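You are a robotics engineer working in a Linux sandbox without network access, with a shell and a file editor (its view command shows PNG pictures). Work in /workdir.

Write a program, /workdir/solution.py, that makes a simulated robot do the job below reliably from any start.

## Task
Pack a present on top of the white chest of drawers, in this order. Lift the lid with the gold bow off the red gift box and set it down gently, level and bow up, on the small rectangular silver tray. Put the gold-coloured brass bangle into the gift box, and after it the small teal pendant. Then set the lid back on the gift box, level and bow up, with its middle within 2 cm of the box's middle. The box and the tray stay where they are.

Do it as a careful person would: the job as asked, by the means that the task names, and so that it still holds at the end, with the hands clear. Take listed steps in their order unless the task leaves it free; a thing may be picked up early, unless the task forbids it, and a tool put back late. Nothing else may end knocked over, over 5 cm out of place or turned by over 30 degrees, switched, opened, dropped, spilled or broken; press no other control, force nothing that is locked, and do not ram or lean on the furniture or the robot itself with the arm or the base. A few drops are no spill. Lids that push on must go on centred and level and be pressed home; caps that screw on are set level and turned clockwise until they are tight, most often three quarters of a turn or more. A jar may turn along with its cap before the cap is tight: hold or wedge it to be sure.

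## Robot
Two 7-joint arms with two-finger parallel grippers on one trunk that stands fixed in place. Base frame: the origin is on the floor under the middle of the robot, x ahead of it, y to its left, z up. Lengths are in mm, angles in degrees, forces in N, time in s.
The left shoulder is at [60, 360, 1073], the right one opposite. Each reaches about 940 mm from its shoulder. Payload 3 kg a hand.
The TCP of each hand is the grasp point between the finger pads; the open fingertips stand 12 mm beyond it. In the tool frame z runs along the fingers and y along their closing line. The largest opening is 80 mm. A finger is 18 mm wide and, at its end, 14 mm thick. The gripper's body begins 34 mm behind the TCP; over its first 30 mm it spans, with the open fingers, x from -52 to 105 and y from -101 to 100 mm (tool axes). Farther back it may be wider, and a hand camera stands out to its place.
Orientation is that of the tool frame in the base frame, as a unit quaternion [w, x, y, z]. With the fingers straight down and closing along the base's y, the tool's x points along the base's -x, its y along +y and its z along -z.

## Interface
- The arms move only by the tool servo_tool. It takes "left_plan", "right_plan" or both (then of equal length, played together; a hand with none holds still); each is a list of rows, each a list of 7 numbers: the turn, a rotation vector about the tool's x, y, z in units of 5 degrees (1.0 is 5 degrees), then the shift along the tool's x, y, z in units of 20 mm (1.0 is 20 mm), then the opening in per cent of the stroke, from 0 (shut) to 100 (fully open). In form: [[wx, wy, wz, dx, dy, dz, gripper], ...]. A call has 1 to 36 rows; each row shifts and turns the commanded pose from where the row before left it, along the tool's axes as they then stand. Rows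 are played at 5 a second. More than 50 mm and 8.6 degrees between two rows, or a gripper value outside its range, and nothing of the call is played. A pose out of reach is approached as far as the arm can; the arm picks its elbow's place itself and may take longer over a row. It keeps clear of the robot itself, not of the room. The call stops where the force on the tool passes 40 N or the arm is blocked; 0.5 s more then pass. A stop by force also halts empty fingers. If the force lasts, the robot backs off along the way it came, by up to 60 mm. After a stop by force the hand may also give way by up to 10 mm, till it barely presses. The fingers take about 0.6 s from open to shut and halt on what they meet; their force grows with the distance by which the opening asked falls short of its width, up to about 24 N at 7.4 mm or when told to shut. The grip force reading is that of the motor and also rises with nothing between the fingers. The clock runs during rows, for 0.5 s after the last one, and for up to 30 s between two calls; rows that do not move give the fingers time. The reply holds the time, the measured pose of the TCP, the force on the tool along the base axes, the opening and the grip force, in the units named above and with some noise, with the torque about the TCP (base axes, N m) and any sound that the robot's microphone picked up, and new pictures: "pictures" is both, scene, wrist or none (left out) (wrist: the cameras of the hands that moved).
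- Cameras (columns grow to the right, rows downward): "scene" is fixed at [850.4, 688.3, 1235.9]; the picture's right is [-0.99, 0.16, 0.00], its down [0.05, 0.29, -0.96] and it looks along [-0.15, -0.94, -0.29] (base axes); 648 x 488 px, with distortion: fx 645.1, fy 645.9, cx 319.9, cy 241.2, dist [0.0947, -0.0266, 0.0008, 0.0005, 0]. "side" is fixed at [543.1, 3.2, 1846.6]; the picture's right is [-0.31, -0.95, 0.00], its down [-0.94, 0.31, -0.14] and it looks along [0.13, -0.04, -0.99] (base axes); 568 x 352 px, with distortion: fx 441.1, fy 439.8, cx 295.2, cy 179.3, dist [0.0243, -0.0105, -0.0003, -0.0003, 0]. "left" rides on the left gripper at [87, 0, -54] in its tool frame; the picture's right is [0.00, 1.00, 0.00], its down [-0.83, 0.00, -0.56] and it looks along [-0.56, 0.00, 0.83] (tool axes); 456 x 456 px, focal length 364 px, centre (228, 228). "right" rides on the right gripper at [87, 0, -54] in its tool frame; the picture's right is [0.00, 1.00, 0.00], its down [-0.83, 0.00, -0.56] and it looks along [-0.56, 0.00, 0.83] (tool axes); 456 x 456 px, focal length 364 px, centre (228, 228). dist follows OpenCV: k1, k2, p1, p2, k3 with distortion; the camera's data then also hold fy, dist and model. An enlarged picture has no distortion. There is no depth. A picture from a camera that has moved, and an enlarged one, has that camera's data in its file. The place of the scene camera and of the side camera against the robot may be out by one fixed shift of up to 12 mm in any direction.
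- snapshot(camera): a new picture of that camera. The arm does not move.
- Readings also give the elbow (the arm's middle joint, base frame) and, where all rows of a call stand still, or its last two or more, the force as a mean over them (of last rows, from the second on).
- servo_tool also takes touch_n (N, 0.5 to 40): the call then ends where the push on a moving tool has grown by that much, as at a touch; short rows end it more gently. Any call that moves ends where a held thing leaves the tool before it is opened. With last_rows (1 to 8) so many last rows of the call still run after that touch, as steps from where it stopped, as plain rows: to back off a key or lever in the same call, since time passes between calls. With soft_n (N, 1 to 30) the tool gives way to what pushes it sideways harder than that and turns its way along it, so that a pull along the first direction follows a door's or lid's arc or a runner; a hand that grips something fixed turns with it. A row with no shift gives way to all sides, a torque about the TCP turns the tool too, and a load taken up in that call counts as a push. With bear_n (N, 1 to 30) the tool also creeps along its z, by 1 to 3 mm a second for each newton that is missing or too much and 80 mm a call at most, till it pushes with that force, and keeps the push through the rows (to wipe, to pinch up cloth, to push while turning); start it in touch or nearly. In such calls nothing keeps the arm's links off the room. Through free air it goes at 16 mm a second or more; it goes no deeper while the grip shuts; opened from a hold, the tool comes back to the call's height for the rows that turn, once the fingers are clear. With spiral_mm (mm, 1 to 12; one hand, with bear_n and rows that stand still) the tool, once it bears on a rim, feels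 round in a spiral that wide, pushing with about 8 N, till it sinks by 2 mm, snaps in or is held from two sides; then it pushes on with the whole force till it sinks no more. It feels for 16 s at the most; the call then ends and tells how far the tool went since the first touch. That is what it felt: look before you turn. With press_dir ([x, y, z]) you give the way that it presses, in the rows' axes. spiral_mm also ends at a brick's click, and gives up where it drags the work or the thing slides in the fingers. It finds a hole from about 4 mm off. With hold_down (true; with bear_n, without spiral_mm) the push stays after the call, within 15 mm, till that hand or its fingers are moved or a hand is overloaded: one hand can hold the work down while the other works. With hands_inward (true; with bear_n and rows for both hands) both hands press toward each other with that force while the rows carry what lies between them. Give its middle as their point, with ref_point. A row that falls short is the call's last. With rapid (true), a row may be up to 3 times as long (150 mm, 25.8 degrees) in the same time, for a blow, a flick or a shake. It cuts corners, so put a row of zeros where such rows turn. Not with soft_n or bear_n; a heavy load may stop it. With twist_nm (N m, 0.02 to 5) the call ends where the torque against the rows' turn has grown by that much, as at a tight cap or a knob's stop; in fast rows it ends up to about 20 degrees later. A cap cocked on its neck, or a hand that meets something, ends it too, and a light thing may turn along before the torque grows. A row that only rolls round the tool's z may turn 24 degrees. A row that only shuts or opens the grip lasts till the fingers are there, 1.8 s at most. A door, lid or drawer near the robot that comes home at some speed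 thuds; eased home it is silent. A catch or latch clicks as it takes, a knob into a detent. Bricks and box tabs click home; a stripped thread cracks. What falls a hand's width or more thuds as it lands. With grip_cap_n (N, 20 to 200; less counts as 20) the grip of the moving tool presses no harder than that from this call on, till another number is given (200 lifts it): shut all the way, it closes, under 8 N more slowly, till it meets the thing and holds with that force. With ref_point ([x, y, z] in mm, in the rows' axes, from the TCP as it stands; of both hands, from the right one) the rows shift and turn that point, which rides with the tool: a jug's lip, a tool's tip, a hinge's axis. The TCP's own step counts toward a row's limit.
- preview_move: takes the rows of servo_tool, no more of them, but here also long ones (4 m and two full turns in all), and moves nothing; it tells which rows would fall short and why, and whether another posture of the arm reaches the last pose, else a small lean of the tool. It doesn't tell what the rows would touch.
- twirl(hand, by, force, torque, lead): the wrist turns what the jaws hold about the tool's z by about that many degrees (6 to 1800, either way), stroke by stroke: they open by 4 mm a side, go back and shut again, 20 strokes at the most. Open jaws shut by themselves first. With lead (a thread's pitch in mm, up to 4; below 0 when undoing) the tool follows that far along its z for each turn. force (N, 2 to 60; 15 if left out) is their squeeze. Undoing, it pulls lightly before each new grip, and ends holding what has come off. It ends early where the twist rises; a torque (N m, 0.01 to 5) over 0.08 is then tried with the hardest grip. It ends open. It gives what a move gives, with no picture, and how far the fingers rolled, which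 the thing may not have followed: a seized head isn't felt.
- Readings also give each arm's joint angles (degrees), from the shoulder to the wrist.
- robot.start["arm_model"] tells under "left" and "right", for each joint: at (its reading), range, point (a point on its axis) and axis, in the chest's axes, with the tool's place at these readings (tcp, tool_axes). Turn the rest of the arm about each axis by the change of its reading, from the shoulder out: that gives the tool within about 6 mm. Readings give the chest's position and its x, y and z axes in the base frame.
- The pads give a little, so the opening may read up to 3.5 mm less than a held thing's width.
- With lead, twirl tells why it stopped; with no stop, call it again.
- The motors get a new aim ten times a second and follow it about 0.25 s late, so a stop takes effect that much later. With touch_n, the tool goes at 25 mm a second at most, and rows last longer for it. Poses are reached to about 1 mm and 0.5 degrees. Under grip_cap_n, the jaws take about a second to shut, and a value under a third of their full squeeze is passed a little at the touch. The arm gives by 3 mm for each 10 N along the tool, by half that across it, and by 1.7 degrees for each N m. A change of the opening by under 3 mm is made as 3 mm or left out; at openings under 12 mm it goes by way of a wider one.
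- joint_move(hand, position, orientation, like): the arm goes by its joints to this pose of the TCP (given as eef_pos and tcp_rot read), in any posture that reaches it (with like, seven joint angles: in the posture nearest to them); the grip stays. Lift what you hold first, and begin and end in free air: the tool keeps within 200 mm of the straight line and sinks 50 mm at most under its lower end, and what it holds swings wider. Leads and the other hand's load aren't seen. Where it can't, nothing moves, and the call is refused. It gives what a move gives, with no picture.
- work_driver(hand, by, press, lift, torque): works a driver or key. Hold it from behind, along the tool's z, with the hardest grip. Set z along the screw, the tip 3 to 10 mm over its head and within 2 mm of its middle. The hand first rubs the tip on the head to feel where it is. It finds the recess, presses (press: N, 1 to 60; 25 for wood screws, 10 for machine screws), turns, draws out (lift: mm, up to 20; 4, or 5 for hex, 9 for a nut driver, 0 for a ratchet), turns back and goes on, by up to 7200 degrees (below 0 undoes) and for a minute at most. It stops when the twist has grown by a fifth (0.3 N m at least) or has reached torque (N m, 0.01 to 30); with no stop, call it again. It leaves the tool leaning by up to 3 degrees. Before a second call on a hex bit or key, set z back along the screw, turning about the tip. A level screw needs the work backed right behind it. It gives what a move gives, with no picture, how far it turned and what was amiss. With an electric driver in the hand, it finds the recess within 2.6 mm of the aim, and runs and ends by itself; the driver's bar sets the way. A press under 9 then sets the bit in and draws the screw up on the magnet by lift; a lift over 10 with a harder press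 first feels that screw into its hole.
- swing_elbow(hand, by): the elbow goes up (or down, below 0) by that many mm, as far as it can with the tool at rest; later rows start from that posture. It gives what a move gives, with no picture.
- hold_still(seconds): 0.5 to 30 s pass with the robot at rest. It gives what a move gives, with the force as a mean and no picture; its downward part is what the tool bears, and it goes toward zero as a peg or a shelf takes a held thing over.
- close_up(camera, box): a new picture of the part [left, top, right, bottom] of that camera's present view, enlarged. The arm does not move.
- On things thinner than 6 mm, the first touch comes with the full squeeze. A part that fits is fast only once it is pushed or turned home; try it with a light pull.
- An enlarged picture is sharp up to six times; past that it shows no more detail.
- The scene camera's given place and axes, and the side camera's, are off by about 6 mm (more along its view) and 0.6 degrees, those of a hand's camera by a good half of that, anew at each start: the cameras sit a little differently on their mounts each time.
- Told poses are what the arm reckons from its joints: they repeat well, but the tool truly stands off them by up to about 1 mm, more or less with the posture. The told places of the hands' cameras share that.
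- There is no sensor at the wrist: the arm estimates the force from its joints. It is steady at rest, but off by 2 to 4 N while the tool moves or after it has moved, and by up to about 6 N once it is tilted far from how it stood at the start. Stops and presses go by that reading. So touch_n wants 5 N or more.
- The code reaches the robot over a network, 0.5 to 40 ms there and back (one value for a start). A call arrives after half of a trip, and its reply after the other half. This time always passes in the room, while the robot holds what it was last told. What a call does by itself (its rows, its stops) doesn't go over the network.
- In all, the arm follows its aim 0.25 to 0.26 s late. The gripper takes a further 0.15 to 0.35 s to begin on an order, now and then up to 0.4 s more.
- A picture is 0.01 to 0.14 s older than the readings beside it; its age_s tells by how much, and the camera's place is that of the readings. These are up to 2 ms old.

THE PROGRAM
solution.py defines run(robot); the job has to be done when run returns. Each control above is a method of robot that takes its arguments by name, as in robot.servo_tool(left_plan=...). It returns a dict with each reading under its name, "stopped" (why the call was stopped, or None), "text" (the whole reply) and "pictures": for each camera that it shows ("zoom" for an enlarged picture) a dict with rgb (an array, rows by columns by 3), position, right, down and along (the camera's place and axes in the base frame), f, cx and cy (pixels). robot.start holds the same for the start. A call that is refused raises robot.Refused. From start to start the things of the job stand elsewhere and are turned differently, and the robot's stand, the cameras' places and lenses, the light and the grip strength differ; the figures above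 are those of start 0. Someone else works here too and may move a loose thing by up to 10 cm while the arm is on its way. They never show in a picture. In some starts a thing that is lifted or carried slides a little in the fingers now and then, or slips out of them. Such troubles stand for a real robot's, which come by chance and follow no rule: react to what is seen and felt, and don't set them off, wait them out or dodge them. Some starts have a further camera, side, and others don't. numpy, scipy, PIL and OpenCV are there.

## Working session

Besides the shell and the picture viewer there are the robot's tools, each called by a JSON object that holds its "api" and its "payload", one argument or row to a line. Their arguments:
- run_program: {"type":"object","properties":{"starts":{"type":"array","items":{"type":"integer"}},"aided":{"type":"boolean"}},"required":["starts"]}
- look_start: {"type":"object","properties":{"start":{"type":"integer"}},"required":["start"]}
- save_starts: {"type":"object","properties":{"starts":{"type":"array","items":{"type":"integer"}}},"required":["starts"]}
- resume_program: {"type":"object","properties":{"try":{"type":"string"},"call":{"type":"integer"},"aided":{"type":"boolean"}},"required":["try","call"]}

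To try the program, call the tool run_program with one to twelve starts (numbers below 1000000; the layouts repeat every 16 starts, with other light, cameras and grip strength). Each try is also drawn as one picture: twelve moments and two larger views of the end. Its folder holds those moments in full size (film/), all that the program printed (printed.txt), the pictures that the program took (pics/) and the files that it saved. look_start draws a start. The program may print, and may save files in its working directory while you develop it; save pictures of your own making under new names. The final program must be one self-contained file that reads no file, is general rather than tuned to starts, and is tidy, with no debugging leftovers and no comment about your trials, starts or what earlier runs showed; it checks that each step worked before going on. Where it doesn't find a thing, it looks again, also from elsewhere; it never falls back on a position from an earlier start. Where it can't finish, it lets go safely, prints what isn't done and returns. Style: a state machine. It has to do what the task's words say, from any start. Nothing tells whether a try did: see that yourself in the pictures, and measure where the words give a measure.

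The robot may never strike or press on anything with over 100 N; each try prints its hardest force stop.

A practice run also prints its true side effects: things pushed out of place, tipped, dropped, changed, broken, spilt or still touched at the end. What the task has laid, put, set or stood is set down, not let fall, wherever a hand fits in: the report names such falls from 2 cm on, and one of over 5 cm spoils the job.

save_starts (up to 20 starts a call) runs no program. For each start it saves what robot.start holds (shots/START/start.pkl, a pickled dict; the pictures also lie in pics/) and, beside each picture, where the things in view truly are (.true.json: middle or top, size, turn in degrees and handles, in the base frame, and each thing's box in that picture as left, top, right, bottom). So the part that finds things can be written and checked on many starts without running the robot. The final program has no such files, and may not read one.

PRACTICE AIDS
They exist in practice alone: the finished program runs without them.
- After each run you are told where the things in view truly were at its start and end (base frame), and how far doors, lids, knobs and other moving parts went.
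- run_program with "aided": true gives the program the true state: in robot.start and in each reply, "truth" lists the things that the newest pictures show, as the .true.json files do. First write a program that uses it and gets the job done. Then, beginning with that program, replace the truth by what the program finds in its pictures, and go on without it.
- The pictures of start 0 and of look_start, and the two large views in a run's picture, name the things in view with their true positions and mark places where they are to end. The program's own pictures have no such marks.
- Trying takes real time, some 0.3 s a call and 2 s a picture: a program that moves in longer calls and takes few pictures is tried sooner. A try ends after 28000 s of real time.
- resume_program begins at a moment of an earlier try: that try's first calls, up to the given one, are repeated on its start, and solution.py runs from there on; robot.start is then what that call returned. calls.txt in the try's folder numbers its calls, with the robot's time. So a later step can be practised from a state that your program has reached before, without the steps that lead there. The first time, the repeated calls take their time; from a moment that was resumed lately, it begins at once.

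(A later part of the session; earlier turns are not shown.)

```bash
cd /workdir && ls && wc -l src/*.py && cat src/a_head.py
```

```text
__pycache__
bias.py
build.sh
dev.py
dry.py
dump.py
ed.py
ev.py
grid.py
lib0.py
lidtab.py
mont.py
pic.py
pics
probe1.py
probe2.py
probe3.py
probe4.py
probe5.py
rec.py
replay.py
runs
shots
solution.py
src
st.sh
start0
t1.py
t10.py
t11.py
t12.py
t13.py
t14.py
t15.py
t16.py
t17.py
t18.py
t19.py
t2.py
t20.py
t21.py
t22.py
t3.py
t4.py
t5.py
t6.py
t7.py
t8.py
t9.py
tr.sh
v
  126 src/a_head.py
  430 src/b_see.py
  108 src/c_arm.py
   72 src/d_hand.py
  158 src/e_room.py
  265 src/f_plan.py
  407 src/g_job.py
 1566 total
"""Pack a present: lid onto the tray, bangle and pendant into the gift box, lid back on.

Lengths are in mm and angles in degrees, in the base frame unless noted. The hands work with
their cameras on the far side, leaning forward: that reaches under the wall cabinet and lets
the cameras look straight down.
"""
from collections import namedtuple
from copy import copy
from itertools import product

import cv2
import numpy as np
from scipy import ndimage
from scipy.spatial import cKDTree
from scipy.spatial.transform import Rotation

HANDS = ("left", "right")
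SIDE = {"left": 1.0, "right": -1.0}
UP = np.array([0.0, 0.0, 1.0])

# The furniture.
TOP = 860.0
TOP_DEPTH, TOP_WIDTH = 470.0, 930.0
CABINET_BEHIND_FRONT = 306.0
CABINET_UNDERSIDE = TOP + 245.0

# The things. Each has its origin in the middle of its underside.
LID_HALF, LID_HEIGHT, LID_ROUND, LID_BEVEL = 44.5, 29.0, 6.0, 2.5
KNOT_TOP, LOOP_TURN, RIBBON_HALF = 52.0, 7.0, 9.25
LID_SEAT = 6.0
BOX_HALF, BOX_INSIDE, BOX_HEIGHT, BOX_FLOOR = 40.2, 38.7, 32.0, 4.0
TRAY_HALF, TRAY_HEIGHT = (65.0, 45.0), 9.0
RING_OUTSIDE, RING_INSIDE, RING_HEIGHT = 33.6, 31.8, 16.0
DISC_RADIUS, DISC_HEIGHT, FACE_RADIUS, EYE_REACH = 13.0, 5.5, 11.5, 21.0

# The gripper, in its own frame.
STROKE = 80.0
FINGER_HALF, FINGER_TIP, FINGER_THICK = 10.1, 12.0, 14.0
PAD_THICK, PAD_BACK = 9.0, -3.1
PAD_PROFILE = ((10.1, PAD_BACK), (-10.1, PAD_BACK), (10.1, 9.8), (7.9, FINGER_TIP))


# ---------------------------------------------------------------- poses

def turn(vector):
    """The rotation matrix of a rotation vector."""
    return cv2.Rodrigues(np.radians(np.asarray(vector, float)))[0]


def turn_of(matrix):
    """The rotation vector of a rotation matrix."""
    return Rotation.from_matrix(matrix).as_rotvec(degrees=True)


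def wrap(angle, period=360.0):
    return (angle + period / 2) % period - period / 2


def toward(heading):
    return np.array([np.cos(np.radians(heading)), np.sin(np.radians(heading)), 0.0])


def heading_of(vector):
    return float(np.degrees(np.arctan2(vector[1], vector[0])))


def apart(a, b):
    """The level distance between two points."""
    return float(np.hypot(a[0] - b[0], a[1] - b[1]))


class Pose:
    """A place p and axes R (as columns)."""

    def __init__(self, p, R=np.eye(3)):
        self.p, self.R = np.asarray(p, float), R

    def __matmul__(self, other):
        return Pose(self(other.p), self.R @ other.R)

    def __call__(self, points):
        return np.asarray(points) @ self.R.T + self.p

    def inverse(self):
        return Pose(-self.R.T @ self.p, self.R.T)

    def moved(self, shift):
        return Pose(self.p + shift, self.R)

    def at_height(self, z):
        return Pose([self.p[0], self.p[1], z], self.R)

    def steps_to(self, goal, shift, angle):
        """Evenly spaced poses on the straight way to goal, the last being goal."""
        way, twist = goal.p - self.p, turn_of(self.R.T @ goal.R)
        n = int(np.ceil(max(np.linalg.norm(way) / shift, np.linalg.norm(twist) / angle, 1)))
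        return [Pose(self.p + way * k / n, self.R @ turn(twist * k / n)) for k in range(1, n + 1)]

    @property
    def yaw(self):
        return heading_of(self.R[:, 1]) - 90.0

    @property
    def tilt(self):
        return float(np.degrees(np.arccos(np.clip(self.R[2, 2], -1, 1))))

    def __repr__(self):
        return "[%.1f, %.1f, %.1f] yaw %.1f tilt %.1f" % (*self.p, wrap(self.yaw), self.tilt)


def level(x, y, z, yaw=0.0):
    return Pose([x, y, z], turn(UP * yaw))


def leaning(heading, lean):
    """Tool axes with the fingers leaning toward heading and the camera on the far side."""
    return turn(UP * heading) @ turn([0, -lean, 0]) @ np.diag([1.0, -1.0, -1.0])


def corners(xs, ys, zs):
    return np.array(list(product(xs, ys, zs)), float)


def circle(radius, z, n=48):
    a = np.linspace(0, 2 * np.pi, n, endpoint=False)
    return np.stack([radius * np.cos(a), radius * np.sin(a), np.full(n, z)], 1)
```

```bash
cd /workdir && cat src/g_job.py
```

```text
# ---------------------------------------------------------------- the job

STEPS = (("lid", "tray"), ("bangle", "box"), ("pendant", "box"), ("lid", "box"))
STEP_NAMES = ("the lid onto the tray", "the bangle into the box", "the pendant into the box", "the lid onto the box")
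MOST_TRIES, MOST_MISSES, MOST_STATES = 10, 4, 250


def parked(hand):
    return Pose([560, SIDE[hand.name] * 450, TOP + 290], leaning(0, 35))


def survey_poses(hand):
    return [Pose([650, SIDE[hand.name] * y, TOP + 385], leaning(0, 45)) for y in (450, 260, 70)]


class Packer:
    """The state machine. Each state is a method that gives the next state, or None at the end."""

    def __init__(self, robot):
        self.robot = robot
        self.hands = [Hand(robot, name) for name in HANDS]
        self.hand = None        # the hand that is out over the top
        self.scene = None
        self.step = self.tries = self.searches = self.misses = 0
        self.plan = None
        self.held = None        # the pose of the thing in the hand, in the tool's frame
        self.gripped = None     # that pose as the fingers shut
        self.taken_from = None

    @property
    def name(self):
        return STEPS[self.step][0]

    @property
    def target(self):
        return STEPS[self.step][1]

    def run(self):
        state = self.unfold
        for _ in range(MOST_STATES):
            try:
                state = state()
            except (Setback, self.robot.Refused) as why:
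                print("Setback:", why)
                state = self.recover
            if state is None:
                return
        self.give_up()

    # ------------------------------------------------------------ states

    def unfold(self):
        """Turns both cameras to the far side, outward round, and finds where they truly sit."""
        for hand in self.hands:
            side = SIDE[hand.name]
            hand.move(Pose([580, side * 300, TOP + 320], leaning(90 * side, 0)))
            hand.move(Pose([600, side * 380, TOP + 340], leaning(0, 15)))
            hand.easy_posture = hand.joints
        return self.survey

    def survey(self):
        """Pictures the whole top from above and finds the things and the clutter on it."""
        self.use(None)
        views = []
        for hand in self.hands:
            own = []
            hand.set_fingers(STROKE)
            for pose in survey_poses(hand):
                hand.move(pose)
                own.append(hand.look())
            hand.move(parked(hand))
            if self.scene is None:
                hand.mount = calibrate([hand.first_view, *own])
            views += own
        scene = self.scene = self.scene or Scene(views)
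        if "box" in scene.poses and not scene.holds("box", "lid"):
            scene.locate_box(views, 150)
        for name in ("tray", "lid", "bangle", "pendant"):
            covered = name == "tray" and scene.holds("tray", "lid") or name != "lid" and scene.holds("box", name)
            if not covered and not scene.locate(name, views):
                scene.poses.pop(name, None)
        self.note_closed_box()
        scene.map_clutter(views)
        return self.choose

    def choose(self):
        """Picks the step that is due, and a hand and grip for it."""
        scene, step = self.scene, self.due_step()
        if step == len(STEPS):
            return self.finish
        if step != self.step:
            self.step, self.tries, self.searches = step, 0, 0
        self.tries += 1
        if self.tries > MOST_TRIES:
            return self.give_up
        if self.name not in scene.poses or self.target not in scene.poses:
            return self.search
        plan = best_transfer(scene, self.hands, self.name, self.target, self.hand)
        if self.name == "bangle" and (plan is None or plan.score < 6):
            plan = best_drag(scene, self.hands, plan.score + 8 if plan else -np.inf) or plan
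        self.plan = plan or best_relay(scene, self.hands, self.name, self.target)
        if self.plan is None:
            print("No clear way to take the", self.name)
            self.tries += 3
            return self.survey
        return self.approach

    def approach(self):
        """Looks at the thing from near by, and again from right over it."""
        self.use(self.plan.hand)
        self.hand.set_fingers(self.plan.opening)
        for close in (False, True):
            before = self.scene.poses[self.name]
            tool = before @ self.plan.grip
            if close:
                self.travel(tool.moved(UP * (lift_at(self.scene, before.p) if self.plan.shift is None else HOOK_LIFT)))
            else:
                self.travel_to_best(vantages(tool, 45, 55))
            closed = self.scene.holds("box", "lid")
            pose = self.scene.locate(self.name, [self.hand.look()], 140)
            if pose is None:
                return self.search
            if closed and self.step == 0:
                self.scene.poses["box"] = level(*pose.p[:2], TOP, pose.yaw)
            if apart(pose.p, before.p) > 12 or np.linalg.norm(turn_of(pose.R @ before.R.T)) > 16:
                return self.choose
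        if not self.plan_is_clear():
            return self.choose
        return self.grasp if self.plan.shift is None else self.draw_nearer

    def draw_nearer(self):
        """Hooks a fingertip into the bangle and slides it to where it can be gripped."""
        self.reach_down()
        self.hand.move(self.hand.pose.moved(self.plan.shift), SLOW)
        self.hand.move(self.hand.pose.moved(-3 * self.plan.shift / np.linalg.norm(self.plan.shift)), SLOW)
        self.scene.poses["bangle"] = self.scene.poses["bangle"].moved(self.plan.shift)
        self.hand.rise(HOOK_LIFT)
        return self.choose

    def grasp(self):
        """Grips the thing and lifts it just clear."""
        hand, pose, grip = self.hand, self.scene.poses[self.name], GRIPS[self.name]
        self.reach_down()
        hand.set_fingers(grip.squeeze)
        if not -4 < hand.opening - grip.width < (10 if self.name == "pendant" else 5):
            hand.set_fingers(grip.entry)
            raise Setback(f"the fingers missed the {self.name}")
        self.taken_from, self.misses = None if at_box(self.scene, pose.p) else pose, 0
        self.held = self.gripped = hand.pose.inverse() @ pose
        if self.name == "lid" and pose.tilt > 3:
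            # A cocked lid may be jammed on the box and would take it along: a light push frees it.
            upright, sag = level(*pose.p, pose.yaw) @ self.held.inverse(), LID_HALF * np.sin(np.radians(pose.tilt))
            if at_box(self.scene, pose.p):
                hand.lower(upright.moved(-UP * sag), 0.0)
            hand.move(upright.moved(UP * sag), SLOW)
        hand.rise(lift_at(self.scene, (hand.pose @ self.held).p))
        return self.carry if self.still_held(hand.look()) else self.recover

    def carry(self):
        """Brings the thing to just short of its target, and looks at both."""
        place, before = self.placement(), self.scene.poses[self.target]
        if place is None:
            self.taken_from = None
        if place is None or self.misses > MOST_MISSES:
            return self.set_aside
        back = {"lid": 95, "bangle": 80, "pendant": 60}[self.name]
        self.travel_to_best(vantages(place.tool, back, CARRY_HEIGHT - (place.tool @ self.held).p[2]))
        view = self.hand.look()
        if not self.still_held(view):
            return self.recover
        if np.linalg.norm(self.held.p - self.gripped.p) > 8 and self.target == "box" and self.tries < 4:
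            print("The", self.name, "has slid in the fingers")
            return self.set_aside
        view = view.without((self.hand.pose @ self.held)(BODIES[self.name]))
        if self.target == "tray":
            return self.set_aside if self.tries < 4 and tray_is_gone(before, view) else self.set_down
        pose = self.scene.locate_box([view], 140)
        if pose is None:
            return self.set_aside
        return self.carry if apart(pose.p, before.p) > 15 else self.set_down

    def set_down(self):
        """Lowers the thing onto its seat, and lets go only if it got there."""
        hand = self.hand
        for close in (False, True):
            place = self.placement()
            if place is None:
                return self.set_aside
            over = place.tool.moved(UP * lift_at(self.scene, (place.tool @ self.held).p))
            if close:
                hand.move(over, SLOW)
            else:
                self.travel(over, touched_at(self.target))
                if not self.still_held(hand.look()):
                    return self.recover
        touched = hand.lower(place.tool, 0.0 if self.name == "pendant" else FEEL)
        if hand.pose.p[2] - place.tool.p[2] > {"lid": 5.0, "bangle": 16.0, "pendant": 12.0}[self.name]:
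            raise Setback(f"the {self.name} stopped short of its seat")
        if self.target == "tray" and not touched and self.tries < 4:
            return self.set_aside
        self.let_go()
        return self.check

    def check(self):
        """Looks whether the thing lies where it was put."""
        self.travel_to_best(vantages(self.hand.pose, 45, 20))
        view = self.hand.look()
        if self.name != "lid":
            self.scene.locate_box([view], 30)
        return self.choose if self.scene.locate(self.name, [view], 140) else self.search

    def set_aside(self):
        """Frees the hand, so as to look at everything anew and take another grip."""
        self.put_down()
        return self.survey

    def recover(self):
        """After a setback: gets clear, and goes on with the thing in the hand or looks for it."""
        self.tries += 1
        if self.scene is None or self.tries > MOST_TRIES + 4:
            return self.give_up
        if self.hand is None:
            return self.survey
        hand = self.hand
        if self.held is not None and self.still_held(hand.look()):
            hand.rise(float(np.clip(CARRY_HEIGHT - (hand.pose @ self.held).p[2], 0, self.lift())))
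            self.misses += 1
            return self.carry
        if self.held is not None:
            print("Lost the", self.name)
            last = hand.pose @ self.held
            self.scene.poses[self.name] = level(*last.p[:2], TOP, last.yaw)
            self.held = None
            hand.set_fingers(GRIPS[self.name].entry)
        hand.rise(float(np.clip(TOP + 90 - hand.pose.p[2], 0, self.lift())))
        return self.search

    def search(self):
        """Looks for a missing thing: where it was, then from above, then closely all over the top."""
        scene = self.scene
        name = self.name if self.target in scene.poses or self.name not in scene.poses else self.target
        self.searches += 1
        if name in scene.poses and self.peer(name, scene.poses[name].p):
            self.searches = 0
            return self.choose
        if self.searches == 1:
            return self.survey
        places = [scene.poses[other].p for other in ("box", "tray") if other in scene.poses]
        places += [np.array([scene.front + x, scene.middle + y, TOP])
                   for y in (0, -170, 170, -340, 340) for x in (90, 230, 370)]
        scene.poses.pop(name, None)
        if any(self.peer(name, place) for place in places):
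            self.searches = 0
            self.note_closed_box()
            return self.choose
        print("Can't find the", name)
        return self.give_up

    def finish(self):
        self.use(None)
        print("The present is packed.")

    def give_up(self):
        """Sets down what is held, withdraws and tells what is left."""
        for action in (self.put_down, self.let_go, lambda: self.use(None)):
            try:
                action()
            except (Setback, self.robot.Refused) as why:
                print("Setback:", why)
        print("Not done:", "; ".join(STEP_NAMES[self.step:]))

    # ------------------------------------------------------------ what the states share

    def due_step(self):
        """The first step whose result is not there. The lid's stay on the tray counts once it was seen."""
        holds = self.scene.holds
        if self.step == 0 and not holds("tray", "lid"):
            return 0
        due = next((k for k in (1, 2, 3) if not holds(STEPS[k][1], STEPS[k][0])), len(STEPS))
        return 0 if due < 3 and holds("box", "lid") else due

    def note_closed_box(self):
        """At the outset the box is hidden under its lid."""
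        poses = self.scene.poses
        if "box" not in poses and "lid" in poses:
            poses["box"] = level(*poses["lid"].p[:2], TOP, poses["lid"].yaw)
            poses["lid"] = poses["box"].moved(UP * LID_SEAT)

    def use(self, hand):
        """Parks the hand that is out, unless it is the one wanted."""
        if self.hand not in (None, hand):
            self.travel(Pose([640, SIDE[self.hand.name] * 260, TOP + 230], leaning(0, 35)))
            back, self.hand = self.hand, None
            back.move(parked(back))
            back.unwind()
        self.hand = hand

    def space(self, touched=()):
        return Space(self.scene, self.hand.opening, touched, self.held and (self.name, self.held))

    def travel(self, goal, touched=()):
        hand = self.hand
        way = self.space(touched).route(hand.arm, hand.joints, hand.pose, goal)
        if way is None:
            raise Setback("no clear way")
        for pose in way:
            hand.move(pose, FAST if self.held is None else CAREFUL)

    def travel_to_best(self, options):
        station = self.space().best(self.hand.arm, self.hand.joints, options)
        if station is None:
            raise Setback("no clear place to look from")
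        self.travel(station.tool)

    def peer(self, name, place):
        """Looks closely at a place with the hand that gets there best. Tells whether the thing showed."""
        space, stations = Space(self.scene, STROKE), []
        for hand in self.hands:
            bearing = heading_of(place - hand.arm.shoulder)
            options = [(Pose([*place[:2], TOP + height] - back * toward(bearing + swerve), leaning(bearing + swerve, lean)),
                        0.2 * (110 - height) + 0.2 * abs(back - 40) - 8 * (hand is self.hand))
                       for swerve, lean, height, back in product((0, -25), (30, 40), (110, 90), (40, 90))]
            stations.append((space.best(hand.arm, hand.joints, options), hand))
        station, hand = max(stations, key=lambda item: item[0].score if item[0] else -np.inf)
        if station is None:
            return False
        self.use(hand)
        self.travel(station.tool)
        hand.set_fingers(STROKE)
        return self.scene.locate(name, [hand.look()]) is not None

    def plan_is_clear(self):
        """Whether the rest of the plan is clear in the posture that the arm has come to."""
        hand, tool = self.hand, self.scene.poses[self.name] @ self.plan.grip
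        way = [hand.pose, tool] if self.plan.shift is None else [hand.pose, tool, tool.moved(self.plan.shift)]
        return self.space(beneath(self.scene, self.name)).along(hand.arm, hand.joints, way, TIGHT - 2) >= TIGHT - 2

    def reach_down(self):
        """Lowers the fingers to the planned grip. For the flat pendant they feel for the surface under it."""
        hand, tool = self.hand, self.scene.poses[self.name] @ self.plan.grip
        hand.move(tool.at_height(hand.pose.p[2]), SLOW)
        touched = hand.lower(tool, FEEL if self.name == "pendant" else 0.0)
        if hand.pose.p[2] - tool.p[2] > 2.5:
            raise Setback(f"the fingers met something over the {self.name}")
        if touched:
            hand.rise(DISC_GRIP)

    def still_held(self, view):
        """Whether the thing shows in the fingers; notes how it sits there now."""
        hand = self.hand
        if abs(hand.opening - hand.asked) < 4:
            return False
        edges, spread = bangle_edges, (4, 4, 4, 4, 4, 5)
        if self.name == "lid":
            edges, view = held_lid_edges, view.without(self.scene.poses["box"](BOX_SHAPE))
        elif self.name == "pendant":
            edges, spread = pendant_back_edges if self.scene.face_down else pendant_edges, (4, 4, 1, 0.02, 0.02, 0.02)
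        pose, share, _ = fit_thing(edges, hand.pose @ self.held, [view], spread)
        if share < 0.75:
            wide = fit_thing(edges, pose, [view], 2.5 * np.array(spread), (30, 22, 16, 12, 8, 5, 3, 2, 2))
            pose, share, _ = max((pose, share, 0), wide, key=lambda fit: fit[1])
        if share > 0.35:
            self.held = hand.pose.inverse() @ pose
        return True

    def lift(self):
        return lift_at(self.scene, [*self.hand.pose.p[:2], TOP + BOX_FLOOR])

    def placement(self):
        """Where to let go at the target. After each miss the aim is a little farther or nearer."""
        place = best_place(self.scene, self.hand.arm, self.hand.joints, self.name, self.held, self.target)
        nudge = (0, 1.0, -1.0, 2.0, -2.0)[self.misses % 5]
        return place and place._replace(tool=place.tool.moved(nudge * toward(tool_heading(place.tool))))

    def put_down(self):
        """Sets the held thing down where it came from or on a free spot, or else right where it is."""
        if self.held is None:
            return
        hand, options, lift = self.hand, seats(self.scene, self.name, "top"), CARRY_HEIGHT - TOP
        if self.taken_from is not None:
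            options.append((self.taken_from, -20))
        station = self.space(["tray"]).best(hand.arm, hand.joints,
                                            [(seat @ self.held.inverse(), cost) for seat, cost in options], lift)
        if station:
            self.travel(station.tool.moved(UP * lift), ["tray"])
        hand.lower(station.tool if station else hand.pose.moved(UP * (TOP - (hand.pose @ self.held).p[2])))
        self.let_go()

    def let_go(self):
        """Frees the thing and lifts the fingers off it. Inside the bangle they have little room to open."""
        if self.held is None:
            return
        hand = self.hand
        self.scene.poses[self.name], self.held = hand.pose @ self.held, None
        if self.name == "pendant":
            hand.set_fingers(hand.opening + 5)
            hand.rise(3.0)
            hand.set_fingers(15.0)
        else:
            hand.set_fingers(GRIPS[self.name].entry)
        hand.rise(lift_at(self.scene, self.scene.poses[self.name].p))


def run(robot):
    Packer(robot).run()
```

```bash
cd /workdir && cat src/f_plan.py
```

```text
# ---------------------------------------------------------------- planning

LEANS = (15, 20, 25, 30, 35, 39, 42, 45, 50)
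ROOMY, TIGHT = 14.0, 4.0

# The fingers' opening on the way in, as asked for the grip and as it then reads; the best lean.
Grip = namedtuple("Grip", "entry squeeze width lean")
GRIPS = {"lid": Grip(38.0, 0.0, 17.0, 33), "bangle": Grip(12.0, 44.0, 33.0, 28), "pendant": Grip(37.0, 0.0, 24.6, 18)}
KNOT_GRIP, RING_GRIP, DISC_GRIP, DISC_RELEASE = 46.0, 4.5, 1.5, 6.5
HOOK_DEPTH, HOOK_LIFT = 9.0, 15.0

CARRY_HEIGHT, HOVER, SHORT = TOP + BOX_HEIGHT + 16.0, 20.0, 12.0

Station = namedtuple("Station", "score tool joints")


def at_box(scene, place):
    return "box" in scene.poses and apart(place, scene.poses["box"].p) < 70


def lift_at(scene, place):
    """How far the hand goes straight up and down over a thing at this place."""
    return max(HOVER, CARRY_HEIGHT - place[2] if at_box(scene, place) else 0)


class Space:
    """How clear of everything a hand stays. Its fingers and their load may touch the things in touched."""

    def __init__(self, scene, opening, touched=(), load=None):
        carried = () if load is None else (load[0],)
        self.front = scene.front
        self.for_body, self.for_tips = scene.tree(carried), scene.tree((*carried, *touched))
        self.tips, self.load = finger_spheres(opening), load
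        if load is not None:
            underside = BODIES[load[0]][BODIES[load[0]][:, 2] < 1]
            self.tips = np.vstack([self.tips, np.insert(load[1](underside), 3, 1.0, axis=1)])

    def gap(self, tree, spheres):
        x, _, z, radius = spheres.T
        things = tree.query(spheres[:, :3], distance_upper_bound=radius.max() + 30)[0]
        wall = self.front + TOP_DEPTH - x
        cabinet = np.hypot(np.maximum(self.front + CABINET_BEHIND_FRONT - x, 0), np.maximum(CABINET_UNDERSIDE - z, 0))
        return np.min(np.minimum.reduce([things, wall, cabinet]) - radius)

    def clearance(self, arm, joints, tool):
        """The least gap, that of the fingers counting double as their place is better known.
        A load that is not well over the top counts as tight."""
        body = np.vstack([arm.spheres(joints), placed(tool, HAND_SPHERES)])
        most = np.clip(tool(self.load[1].p)[0] - self.front, TIGHT + 1, 30) if self.load else 30
        return min(most, np.min(body[:, 2] - body[:, 3]) - TOP, self.gap(self.for_body, body),
                   2 * self.gap(self.for_tips, placed(tool, self.tips)))

    def along(self, arm, joints, poses, enough=TIGHT):
        """The least clearance on the straight ways between the poses, or the first that is under enough."""
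        least = np.inf
        for a, b in zip(poses, poses[1:]):
            for tool in a.steps_to(b, 18, 6):
                joints = arm.solve(joints, tool)
                least = -np.inf if joints is None else min(least, self.clearance(arm, joints, tool))
                if least < enough:
                    return least
        return least

    def rate(self, arm, joints, tool, cost, lift):
        """A station, scored by its clearance, also when lifted, and by how easily the arm stands there; or None."""
        askew, gap = abs(wrap(tool_heading(tool) - heading_of(tool.p - arm.shoulder))), np.inf
        for pose in (tool.moved(UP * lift), tool) if lift else (tool,):
            joints = arm.solve(joints, pose) if askew < 100 else None
            if joints is None or arm.slack(joints) < 0:
                return None
            gap = min(gap, self.clearance(arm, joints, pose))
            if gap < TIGHT:
                return None
        ease = 0.4 * min(arm.slack(joints), 25) - 0.1 * askew - max(askew - 75, 0)
        return Station(gap - 2 * max(ROOMY - gap, 0) + ease - cost, tool, joints)

    def best(self, arm, joints, options, lift=0.0):
        """The best station among options, which are (tool pose, cost); or None."""
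        stations = filter(None, (self.rate(arm, joints, tool, cost, lift) for tool, cost in options))
        return max(stations, key=lambda station: station.score, default=None)

    def headroom(self, arm, joints, tool, wanted):
        """The height to which the tool can rise and keep the wanted clearance."""
        z = tool.p[2]
        while z < TOP + 220 and self.along(arm, joints, [tool.at_height(z), tool.at_height(z + 8)], wanted) >= wanted:
            z += 8
        return z

    def route(self, arm, joints, start, goal):
        """The lowest and straightest roomy way to goal as a list of poses, else the clearest, else None.
        At each end it goes straight up as far as there is room, and out from under the cabinet if need be."""
        there = arm.solve(joints, goal)
        if there is None:
            return None
        now = self.clearance(arm, joints, start) - 1
        wanted = min(ROOMY, now, self.clearance(arm, there, goal) - 1)
        tops = self.headroom(arm, joints, start, wanted), self.headroom(arm, there, goal, wanted)
        base = min(max(start.p[2], goal.p[2]), TOP + 110)
        ways = []
        for rise, *shifts in product((0, 12, 25, 45, 70, 110), (0, 80, 170), (0, 80, 170)):
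            legs = []
            for end, top, shift in zip((start, goal), tops, shifts):
                up = end.at_height(np.clip(base + rise, end.p[2], top))
                out = up.moved([-shift, 0, 0])
                legs.append([end, up, out, out.at_height(max(base + rise, end.p[2])) if shift else out])
            way = distinct(legs[0]) + distinct(legs[1])[::-1]
            ways.append((6 * rise + sum(np.linalg.norm(a.p - b.p) for a, b in zip(way, way[1:])), way))
        best, best_gap = None, min(TIGHT - 2, now)
        for _, way in sorted(ways, key=lambda item: item[0]):
            gap = self.along(arm, joints, way, best_gap + 1 if best else best_gap)
            if gap >= best_gap + bool(best):
                best, best_gap = way[1:], gap
                if gap >= wanted:
                    break
        return best


def distinct(poses):
    """The poses without those that lie where the one before does."""
    return poses[:1] + [b for a, b in zip(poses, poses[1:]) if np.linalg.norm(a.p - b.p) > 1]


def tool_heading(tool):
    return heading_of(tool.R[:, 1]) + 90.0


def tip_depth(lean):
    """How far the fingertips reach under the TCP."""
    return FINGER_HALF * np.sin(np.radians(lean)) + FINGER_TIP * np.cos(np.radians(lean))


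def grips(name, lean):
    """Tool poses in a thing's frame, with their costs: they hold the lid by its knot, the bangle from
    inside, and the pendant by its rim, clear of its eye."""
    axes, spins = leaning(0, lean), np.arange(0, 360, 7.5)
    if name == "lid":
        place, costs = UP * KNOT_GRIP - 4.5 * axes[:, 2], {LOOP_TURN / 2: 0, LOOP_TURN / 2 + 180: 0}
    elif name == "bangle":
        # The more they lean, the sooner the fingers meet the box's rim.
        place, costs = (-2, 0, RING_GRIP + tip_depth(lean)), dict.fromkeys(spins, max(lean - 35, 0))
    else:
        place = (0, 0, DISC_GRIP + tip_depth(lean))
        costs = {spin: max(abs(wrap(spin, 180)) - 35, 0) ** 2 / 40 for spin in spins}
    return [(level(0, 0, 0, spin) @ Pose(place, axes), cost) for spin, cost in costs.items()]


def free_spots(scene, name):
    """A few places on the top with room for a thing, near the front and between the arms."""
    grid = corners(scene.front + np.arange(75.0, 290.0, 15.0), scene.middle + np.arange(-360.0, 361.0, 15.0), (TOP,))
    room = scene.tree([name]).query(grid + UP * 5)[0] - np.linalg.norm(BODIES[name][:, :2], axis=1).max()
    cost = np.hypot(grid[:, 0] - scene.front - 130, grid[:, 1]) - 4 * np.minimum(room, 45) + 1000 * (room < 0)
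    spots = []
    for spot in grid[np.argsort(cost)]:
        if len(spots) < 4 and all(apart(spot, other) > 40 for other in spots):
            spots.append(spot)
    return spots


def seats(scene, name, target):
    """The poses in which a thing may be let go at its target, with their costs."""
    if target == "top":
        return [(level(*spot, yaw), 3 * rank) for rank, spot in enumerate(free_spots(scene, name))
                for yaw in range(0, 360, 20)]
    if target == "tray":
        # Turned against the tray, the lid bridges the tray's rims and lies level.
        base, height = "tray", TRAY_HEIGHT
        costs = {yaw: abs(yaw % 90 - 45) / 10 for yaw in range(0, 360, 5) if 20 <= yaw % 90 <= 70}
    elif name == "lid":
        base, height, costs = "box", LID_SEAT, dict.fromkeys(range(0, 360, 90), 0)
    elif name == "bangle":
        base, height, costs = "box", BOX_FLOOR, dict.fromkeys(np.arange(0, 360, 7.5), 0)
    else:
        base, height, costs = "bangle", BOX_FLOOR + DISC_RELEASE, dict.fromkeys(range(0, 360, 10), 0)
    pose = scene.poses[base]
    return [(level(*pose.p[:2], TOP + height, pose.yaw + yaw), cost) for yaw, cost in costs.items()]


def vantages(tool, back, rise):
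    """Tool poses behind and over tool from which to look at its place, with their costs."""
    return [(tool.moved(UP * (rise + higher) - (back + farther) * toward(tool_heading(tool))),
             0.3 * abs(higher) + 0.4 * abs(farther))
            for higher in (-30, -15, 0, 12, 25, 40, 60) for farther in (-30, -15, 0, 15, 30)]


def touched_at(target):
    return (target, "bangle", "pendant") if target == "box" else (target,)


def beneath(scene, name):
    """The thing and what it lies on or in."""
    return [other for other, pose in scene.poses.items()
            if other == name or other in ("box", "tray") and apart(pose.p, scene.poses[name].p) < 30]


def best_place(scene, arm, joints, name, held, target):
    """The best station at which to let go of a thing that has the pose held in the tool's frame; or None.
    The hand feels its way into the box, so at a pinch it will do if the way is clear to a little short of there."""
    space = Space(scene, GRIPS[name].width, touched_at(target), (name, held))
    options = seats(scene, name, target)
    for short in (0.0, SHORT) if target == "box" and name != "lid" else (0.0,):
        tools = [(seat.moved(UP * short) @ held.inverse(), cost + 2 * short) for seat, cost in options]
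        station = space.best(arm, joints, tools, lift_at(scene, options[0][0].p) - short)
        if station:
            return station._replace(tool=station.tool.moved(-UP * short))
    return None


# A hand, its pose in the thing's frame and its opening on the way in; for a drag, the shift.
Plan = namedtuple("Plan", "score hand grip opening shift")


def best_transfer(scene, hands, name, target, busy=None):
    """The hand and grip that best take a thing from where it lies to its target, or None."""
    space, pose = Space(scene, GRIPS[name].entry, beneath(scene, name)), scene.poses[name]
    options = []
    for hand, lean in product(hands, LEANS):
        pick = space.best(hand.arm, hand.joints, [(pose @ grip, cost) for grip, cost in grips(name, lean)],
                          lift_at(scene, pose.p))
        if pick:
            options.append((pick, hand, 4 * (hand is busy) - 0.3 * abs(lean - GRIPS[name].lean)))
    best = None
    for pick, hand, bonus in sorted(options, key=lambda option: -option[0].score - option[2]):
        if best and best.score >= pick.score + bonus:
            break
        grip = pose.inverse() @ pick.tool
        place = best_place(scene, hand.arm, pick.joints, name, grip.inverse(), target)
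        if place and not (best and best.score >= place.score + bonus):
            best = Plan(min(pick.score, place.score) + bonus, hand, grip, GRIPS[name].entry, None)
    return best


def best_relay(scene, hands, name, target):
    """How to move a thing that no one grip takes to its target to a free spot from which one does."""
    later = scene.with_pose(name, level(*free_spots(scene, name)[0]))
    return best_transfer(later, hands, name, target) and best_transfer(scene, hands, name, "top")


def best_drag(scene, hands, least):
    """How to draw a bangle that is hard to reach nearer with one or both fingertips hooked into it; or None.
    Both the drag and the transfer after it have to score over least."""
    ring, options = scene.poses["bangle"], []
    for opening, aside, reach in ((0.0, 0, 24), (STROKE, 47, 26.5), (STROKE, -47, 26.5)):
        space = Space(scene, opening, ["bangle"])
        for hand, lean in product(hands, LEANS[3:-1]):
            c, s, _ = toward(lean)
            heel = FINGER_TIP * s - FINGER_HALF * c - HOOK_DEPTH * s / c
            hook = Pose((-reach - heel, aside, RING_HEIGHT - HOOK_DEPTH + tip_depth(lean)), leaning(0, lean))
            hooks = [(level(*ring.p, heading) @ hook, 0) for heading in range(-70, 60, 5)]
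            station = space.best(hand.arm, hand.joints, hooks, HOOK_LIFT)
            if station:
                options.append((station, hand, opening))
    for station, hand, opening in sorted(options, key=lambda option: -option[0].score)[:6]:
        space, plans = Space(scene, opening, load=("bangle", station.tool.inverse() @ ring)), []
        for swerve, length in product((0, -25, 25), (65, 100)):
            shift = -length * toward(tool_heading(station.tool) + swerve)
            gap = space.along(hand.arm, station.joints, [station.tool, station.tool.moved(shift)])
            score, later = min(station.score, 2 * gap), scene.with_pose("bangle", ring.moved(shift))
            after = gap >= TIGHT and score > least and best_transfer(later, [hand], "bangle", "box")
            if after and after.score > least:
                plans.append(Plan(0.7 * score + 0.3 * after.score, hand, ring.inverse() @ station.tool, opening, shift))
        if plans:
            return max(plans, key=lambda plan: plan.score)
    return None
```

```bash
cd /workdir && cat src/c_arm.py src/d_hand.py src/e_room.py
```

```text
# ---------------------------------------------------------------- the arms' shape and reach

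def beads(a, b, radius, spacing):
    """Spheres (x, y, z, radius) along a line."""
    a, b = np.array([*a, radius], float), np.array([*b, radius], float)
    return np.linspace(a, b, int(np.linalg.norm(a - b) / spacing) + 2)


def hand_spheres():
    """The gripper's body, the block and the camera beside it, and the flange."""
    parts = [beads((x, -92, z), (x, 92, z), 10, 9)
             for x, z in ((-10, -44), (10, -44), (-16, -62), (16, -62), (-20, -82), (20, -82))]
    parts += [beads((x, -25, z), (x, 25, z), 3, 6) for x in (-49, -35) for z in (-47, -64, -81)]
    parts += [beads((0, -70, -100), (0, 70, -100), 33, 20), beads((0, 0, -120), (0, 0, -160), 46, 20),
              beads((0, -62, -128), (0, 62, -128), 38, 20), beads((30, 0, -94), (85, 0, -72), 8, 9),
              beads((92, -5, -66), (92, 5, -66), 20, 10)]
    return np.vstack(parts)


def finger_spheres(opening):
    profile = [(2, 10), (12, 10), (12, -5), (24, -23), (24, -34)]
    one = np.vstack([beads((x, a[0], a[1]), (x, b[0], b[1]), 2, 4)
                     for a, b in zip(profile, profile[1:]) for x in (-7.5, 7.5)])
    one[:, 1] += opening / 2
    return np.vstack([one, one * [1, -1, 1, 1]])


HAND_SPHERES = hand_spheres()
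STRETCHED = 36.0


class Arm:
    """One arm's kinematics, from the model that the robot gives of itself."""

    def __init__(self, hand, start):
        model = start["arm_model"][hand]
        chest = Pose(start["chest position"], np.array(start["chest axes"], float).T)
        self.hand = hand
        self.zero = np.array(model["at"], float)
        self.low, self.high = np.array(model["range"], float).T
        self.points = chest(np.array(model["point"], float))
        self.axes = np.array(model["axis"], float) @ chest.R.T
        self.axes /= np.linalg.norm(self.axes, axis=1, keepdims=True)
        self.tool = chest @ Pose(model["tcp"], Rotation.from_matrix(
            np.array(model["tool_axes"], float).T).as_matrix())
        self.shoulder = self.points[0]
        self.forearm, self.wrist = self._link_spheres()

    def _link_spheres(self):
        """Forearm and wrist at the model's own joint angles. The forearm bows to the inner side."""
        centre, back = self.points[5], -self.tool.R[:, 2]
        along = self.axes[4] * np.sign(self.axes[4] @ (centre - self.points[3]))
        inner = np.cross(along, back)
        inner *= SIDE[self.hand] / np.linalg.norm(inner)
        forearm = np.vstack([
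            beads(centre + 45 * inner, centre + 66 * inner, 53, 20),
            beads(centre + 90 * inner - 30 * along, centre + 85 * inner - 130 * along, 40, 25),
            beads(centre + 55 * inner - 170 * along, centre + 25 * inner - 205 * along, 45, 25),
            beads(centre - 230 * along, centre - 330 * along, 58, 35)])
        top = self.points[6] + back * ((centre - self.points[6]) @ back)
        wrist = np.vstack([beads(centre - 15 * inner, centre + 20 * inner, 50, 20),
                           beads(centre - 12 * inner, top - 12 * inner, 48, 25),
                           beads(top - 40 * back, top + 50 * back, 48, 25)])
        return forearm, wrist

    def links(self, q):
        """How each link has moved from where the model has it."""
        moves, move = [], Pose(np.zeros(3))
        for point, axis, angle in zip(self.points, self.axes, q - self.zero):
            R = turn(axis * angle)
            move = move @ Pose(point - R @ point, R)
            moves.append(move)
        return moves

    def solve(self, q, goal, rounds=25):
        """The joint angles nearest to q that put the tool at goal, or None. A joint at its end stays there."""
        q = np.array(q, float)
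        if np.linalg.norm(goal.p - self.shoulder) > 980:
            return None
        for _ in range(rounds):
            moves = self.links(q)
            tool = moves[-1] @ self.tool
            twist = cv2.Rodrigues(goal.R @ tool.R.T)[0].ravel()
            error = np.concatenate([goal.p - tool.p, 300 * twist])
            if np.linalg.norm(error) < 0.5:
                return q if q[3] > STRETCHED else None
            axes = np.array([m.R @ a for m, a in zip(moves, self.axes)])
            points = np.array([m(p) for m, p in zip(moves, self.points)])
            J = np.vstack([np.cross(axes, tool.p - points).T, 300 * axes.T])
            for _ in range(2):
                step = np.degrees(J.T @ np.linalg.solve(J @ J.T + 20 * np.eye(6), error))
                J *= np.where(step > 0, q < self.high, q > self.low)
            q = np.clip(q + step * 25 / max(np.abs(step).max(), 25), self.low, self.high)
        return None

    def slack(self, q):
        """How far the nearest joint is from its end, the stretched elbow counting as one."""
        return min(np.min(q - self.low) - 8, np.min(self.high - q) - 8, q[3] - STRETCHED)

    def spheres(self, q):
        moves = self.links(q)
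        return np.vstack([placed(moves[4], self.forearm), placed(moves[5], self.wrist)])


def placed(pose, spheres):
    return np.column_stack([pose(spheres[:, :3]), spheres[:, 3]])


# ---------------------------------------------------------------- moving a hand

FAST, CAREFUL, SLOW = (40.0, 8.0), (20.0, 5.0), (7.0, 2.0)
FEEL = 9.0


class Setback(Exception):
    """A move was cut short, or there is no clear way for it."""


class Hand:
    """One arm with its gripper and its camera."""

    def __init__(self, robot, name):
        self.robot, self.name = robot, name
        self.arm = Arm(name, robot.start)
        self.mount = MOUNT
        self.asked = STROKE
        self.easy_posture = None
        self.read(robot.start)
        self.first_view = View(robot.start["pictures"][name], self.pose, self.opening)

    def read(self, reply):
        w, x, y, z = reply[self.name + "_tcp_rot"]
        self.pose = Pose(reply[self.name + "_eef_pos"], Rotation.from_quat([x, y, z, w]).as_matrix())
        self.joints = np.array(reply[self.name + "_joint angles"], float)
        self.opening = float(reply[self.name + "_opening"])

    def play(self, poses, **options):
        """Goes through the poses, one row each, and gives the last reply."""
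        rows = []
        for a, b in zip([self.pose] + poses, poses):
            step = a.inverse() @ b
            rows.append([float(v) for v in (*turn_of(step.R) / 5, *step.p / 20, 100 * self.asked / STROKE)])
        for first in range(0, len(rows), 36):
            reply = self.robot.servo_tool(**{self.name + "_plan": rows[first:first + 36]}, **options)
            self.read(reply)
            if reply["stopped"]:
                break
        return reply

    def move(self, goal, pace=FAST):
        reply = self.play(self.pose.steps_to(goal, *pace))
        if reply["stopped"]:
            raise Setback(reply["stopped"])

    def lower(self, goal, beyond=FEEL):
        """Feels its way to goal and up to `beyond` lower, slowly at the end. Tells whether it touched."""
        end = goal.moved(-UP * beyond)
        near = goal.moved(UP * min(3.0, self.pose.p[2] - goal.p[2]))
        poses = self.pose.steps_to(near, 2.2, 2.0) + near.steps_to(end, 0.7, 2.0)
        return bool(self.play(poses, touch_n=6.0)["stopped"])

    def unwind(self):
        """Brings a wound-up shoulder back to its easy posture. The tool needs free air all round."""
        if np.abs(self.joints - self.easy_posture)[[0, 2]].max() > 45:
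            x, y, z, w = Rotation.from_matrix(self.pose.R).as_quat().tolist()
            self.read(self.robot.joint_move(hand=self.name, position=self.pose.p.tolist(), orientation=[w, x, y, z],
                                            like=self.easy_posture.tolist()))

    def rise(self, by):
        self.move(self.pose.moved(UP * by), SLOW)

    def set_fingers(self, opening):
        self.asked = float(np.clip(opening, 0, STROKE))
        self.play([self.pose] * 2)

    def look(self):
        picture = self.play([self.pose], pictures="wrist")["pictures"][self.name]
        return View(picture, self.pose, self.opening, self.mount)


# ---------------------------------------------------------------- the room

def find_top(views):
    """The x of the top's front edge and the y of its middle, from where its white ends."""
    total = sum(view.plan((view.light - view.mask["thing"]).clip(0, 1) * view.free, TOP) for view in views)
    seen = sum(view.plan(view.free, TOP) for view in views)
    white = np.ma.masked_where(seen < 0.5, total / np.maximum(seen, 0.5))
    ahead = (white[4:] - white[:-4])[:120, np.abs(PLAN_Y) < 320].filled(0).mean(1)
    row = 2 + int(np.argmax(ahead))
    across = (white[:, 4:] - white[:, :-4])[row + 4:row + 60].filled(0).mean(0)
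    width = int(TOP_WIDTH / CELL)
    across = ndimage.uniform_filter1d(across, 5)
    column = 2 + int(np.argmax(across[:-width] - across[width:]))
    return float(PLAN_X[row]), float(PLAN_Y[column] + TOP_WIDTH / 2)


def silhouettes(view, front, known):
    """The convex outlines of what stands in a view behind the front edge, but for the known bodies."""
    mask = ((view.mask["thing"] * view.free) > 0.5).astype(np.uint8)
    blank(mask, view.project(corners((front - 150, front), (-700, 700), (TOP,))), 4)
    for points in known:
        blank(mask, view.project(points), 5)
    filled = np.zeros_like(mask)
    for contour in cv2.findContours(mask, cv2.RETR_EXTERNAL, cv2.CHAIN_APPROX_SIMPLE)[0]:
        cv2.fillConvexPoly(filled, cv2.convexHull(contour), 1)
    return filled


def clutter_heights(views, allowed, known):
    """For each cell of the plan, how high something stands there, leaving out the known bodies.

    A column rises while no view sees the white top through it. A wide thing would so seem tall: it is
    cut off well over the height at which it makes up most of its outline in the views.
    """
    filled = [silhouettes(view, PLAN_X[allowed.any(1)][0], known) for view in views]
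    free = [(view.free > 0.9).astype(np.uint8) for view in views]
    left = [mask & seen for mask, seen in zip(filled, free)]
    column, heights, rise = allowed > 0, np.zeros(allowed.shape), 4.0
    levels, gains = np.arange(0.0, 200.0, rise), []
    for z in TOP + levels:
        seen = np.array([view.plan(mask, z) for view, mask in zip(views, free)])
        full = np.array([view.plan(mask, z) for view, mask in zip(views, filled)])
        column &= np.all(full >= seen, 0) & (np.any(seen, 0) | (z > TOP))
        solid = cv2.morphologyEx(column.astype(np.uint8), cv2.MORPH_OPEN, band(0, 8).astype(np.uint8))
        if z == TOP:
            labels, count = ndimage.label(solid)
        heights += rise * solid
        gain = sum(view.plan(mask, z) & solid for view, mask in zip(views, left))
        gains.append(ndimage.sum(gain, labels, np.arange(count + 1)))
        for view, mask in zip(views, left):
            mask &= 1 - cv2.warpPerspective(solid, view.plan_to_picture(z), mask.shape[::-1])
    explained = np.cumsum(gains[1:], 0)
    enough = levels[1 + np.argmax(explained >= 0.6 * explained[-1], 0)]
    wide = np.bincount(labels.ravel()) * CELL ** 2 > 4000
    return np.minimum(heights, np.where(wide, 2 * enough + 4, np.inf)[labels])


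def block(half_x, half_y, low, high):
    """Points that fill a cuboid."""
    return corners(*(np.linspace(a, b, int((b - a) / 5) + 2)
                     for a, b in ((-half_x, half_x), (-half_y, half_y), (low, high))))


BODIES = {
    "lid": np.vstack([block(LID_HALF, LID_HALF, 0, LID_HEIGHT),
                      block(LID_HALF, 9, LID_HEIGHT, KNOT_TOP) @ turn(UP * LOOP_TURN).T]),
    "box": block(BOX_HALF, BOX_HALF, 0, BOX_HEIGHT),
    "tray": block(*TRAY_HALF, 0, TRAY_HEIGHT),
    "bangle": np.vstack([circle(RING_OUTSIDE, z) for z in (0, RING_HEIGHT / 2, RING_HEIGHT)]),
    "pendant": np.vstack([circle(DISC_RADIUS, 0, 16), circle(DISC_RADIUS, DISC_HEIGHT, 16), EYE]),
}
SYMMETRY = {"lid": 90.0, "box": 90.0, "tray": 180.0, "bangle": 0.1, "pendant": 360.0}


class Scene:
    """What is known of the top: where it is, the poses of the things, and the clutter on it."""

    def __init__(self, views):
        self.front, self.middle = find_top(views)
        self.on_top = np.outer((PLAN_X > self.front) & (PLAN_X < self.front + TOP_DEPTH),
                               np.abs(PLAN_Y - self.middle) < TOP_WIDTH / 2).astype(np.float32)
        self.poses, self.face_down = {}, False
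        self.clutter = np.zeros((0, 3))

    def map_clutter(self, views):
        heights = clutter_heights(views, self.on_top, [pose(BODIES[name]) for name, pose in self.poses.items()])
        rows, columns, levels = np.nonzero(heights[::2, ::2, None] >= np.arange(4.0, 204.0, 4.0))
        self.clutter = np.column_stack([PLAN_X[2 * rows], PLAN_Y[2 * columns], TOP + 4.0 * (levels + 1)])

    def with_pose(self, name, pose):
        other = copy(self)
        other.poses = {**self.poses, name: pose}
        return other

    def rest(self, name, place):
        """The height at which a thing lies level at a place."""
        def over(other, half):
            pose = self.poses.get(other)
            return other != name and pose is not None and np.all(np.abs(pose.inverse()(place)[:2]) < half)

        if name == "lid":
            return TOP + (LID_SEAT if over("box", 15) else TRAY_HEIGHT if over("tray", 30) else 0)
        if name == "box":
            return TOP
        if over("lid", LID_HALF):
            return self.poses["lid"].p[2] + LID_HEIGHT
        return TOP + (BOX_FLOOR if over("box", BOX_INSIDE) or over("tray", TRAY_HALF) else 0)

    def locate(self, name, views, radius=np.inf):
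        """Looks for a thing in the views, within radius of where it was, and notes its pose. Gives that or None."""
        old = self.poses.get(name)
        allowed = self.on_top
        if old is not None:
            allowed = allowed * (np.hypot(PLAN_X[:, None] - old.p[0], PLAN_Y - old.p[1]) < radius)
        if not allowed.any():
            return None
        if name == "tray":
            pose = find_tray(views, allowed)
        else:
            pose = find_thing(name, views, allowed, lambda place: self.rest(name, place), old)
        if name == "pendant":
            self.face_down = pose is None
            pose = pose or find_thing("pendant's back", views, allowed, lambda place: self.rest(name, place))
        if pose is not None:
            period, last = SYMMETRY[name], old.yaw if old else 0.0
            pose = pose @ level(0, 0, 0, period * round(wrap(last - pose.yaw) / period))
            pose = self.poses[name] = turned_to_fit(name, pose, views)
        return pose

    def locate_box(self, views, radius):
        """Looks for the open box; what is packed in it moves along, and is looked for as well."""
        before = self.poses["box"]
        packed = [name for name in ("bangle", "pendant") if self.holds("box", name)]
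        pose = self.locate("box", views, radius)
        for name in packed if pose else ():
            self.poses[name] = self.poses[name].moved(pose.p - before.p)
            self.locate(name, views, 25)
        return pose

    def holds(self, target, name):
        """Whether a thing, as last seen, is where it belongs on or in its target."""
        if name not in self.poses or target not in self.poses:
            return False
        pose, off = self.poses[name], apart(self.poses[name].p, self.poses[target].p)
        height = pose.p[2] - TOP
        if target == "tray":
            return off < 18 and pose.tilt < 7 and abs(height - TRAY_HEIGHT) < 6
        if name == "lid":
            return off < 10 and pose.tilt < 4 and height < LID_SEAT + 6
        if name == "bangle":
            return off < 12 and pose.tilt < 15 and height < BOX_FLOOR + 9
        return off < BOX_INSIDE and height < BOX_HEIGHT - 8

    def tree(self, without):
        bodies = [pose(BODIES[name]) for name, pose in self.poses.items() if name not in without]
        return cKDTree(np.vstack([self.clutter, *bodies, np.zeros((1, 3))]), balanced_tree=False)
```

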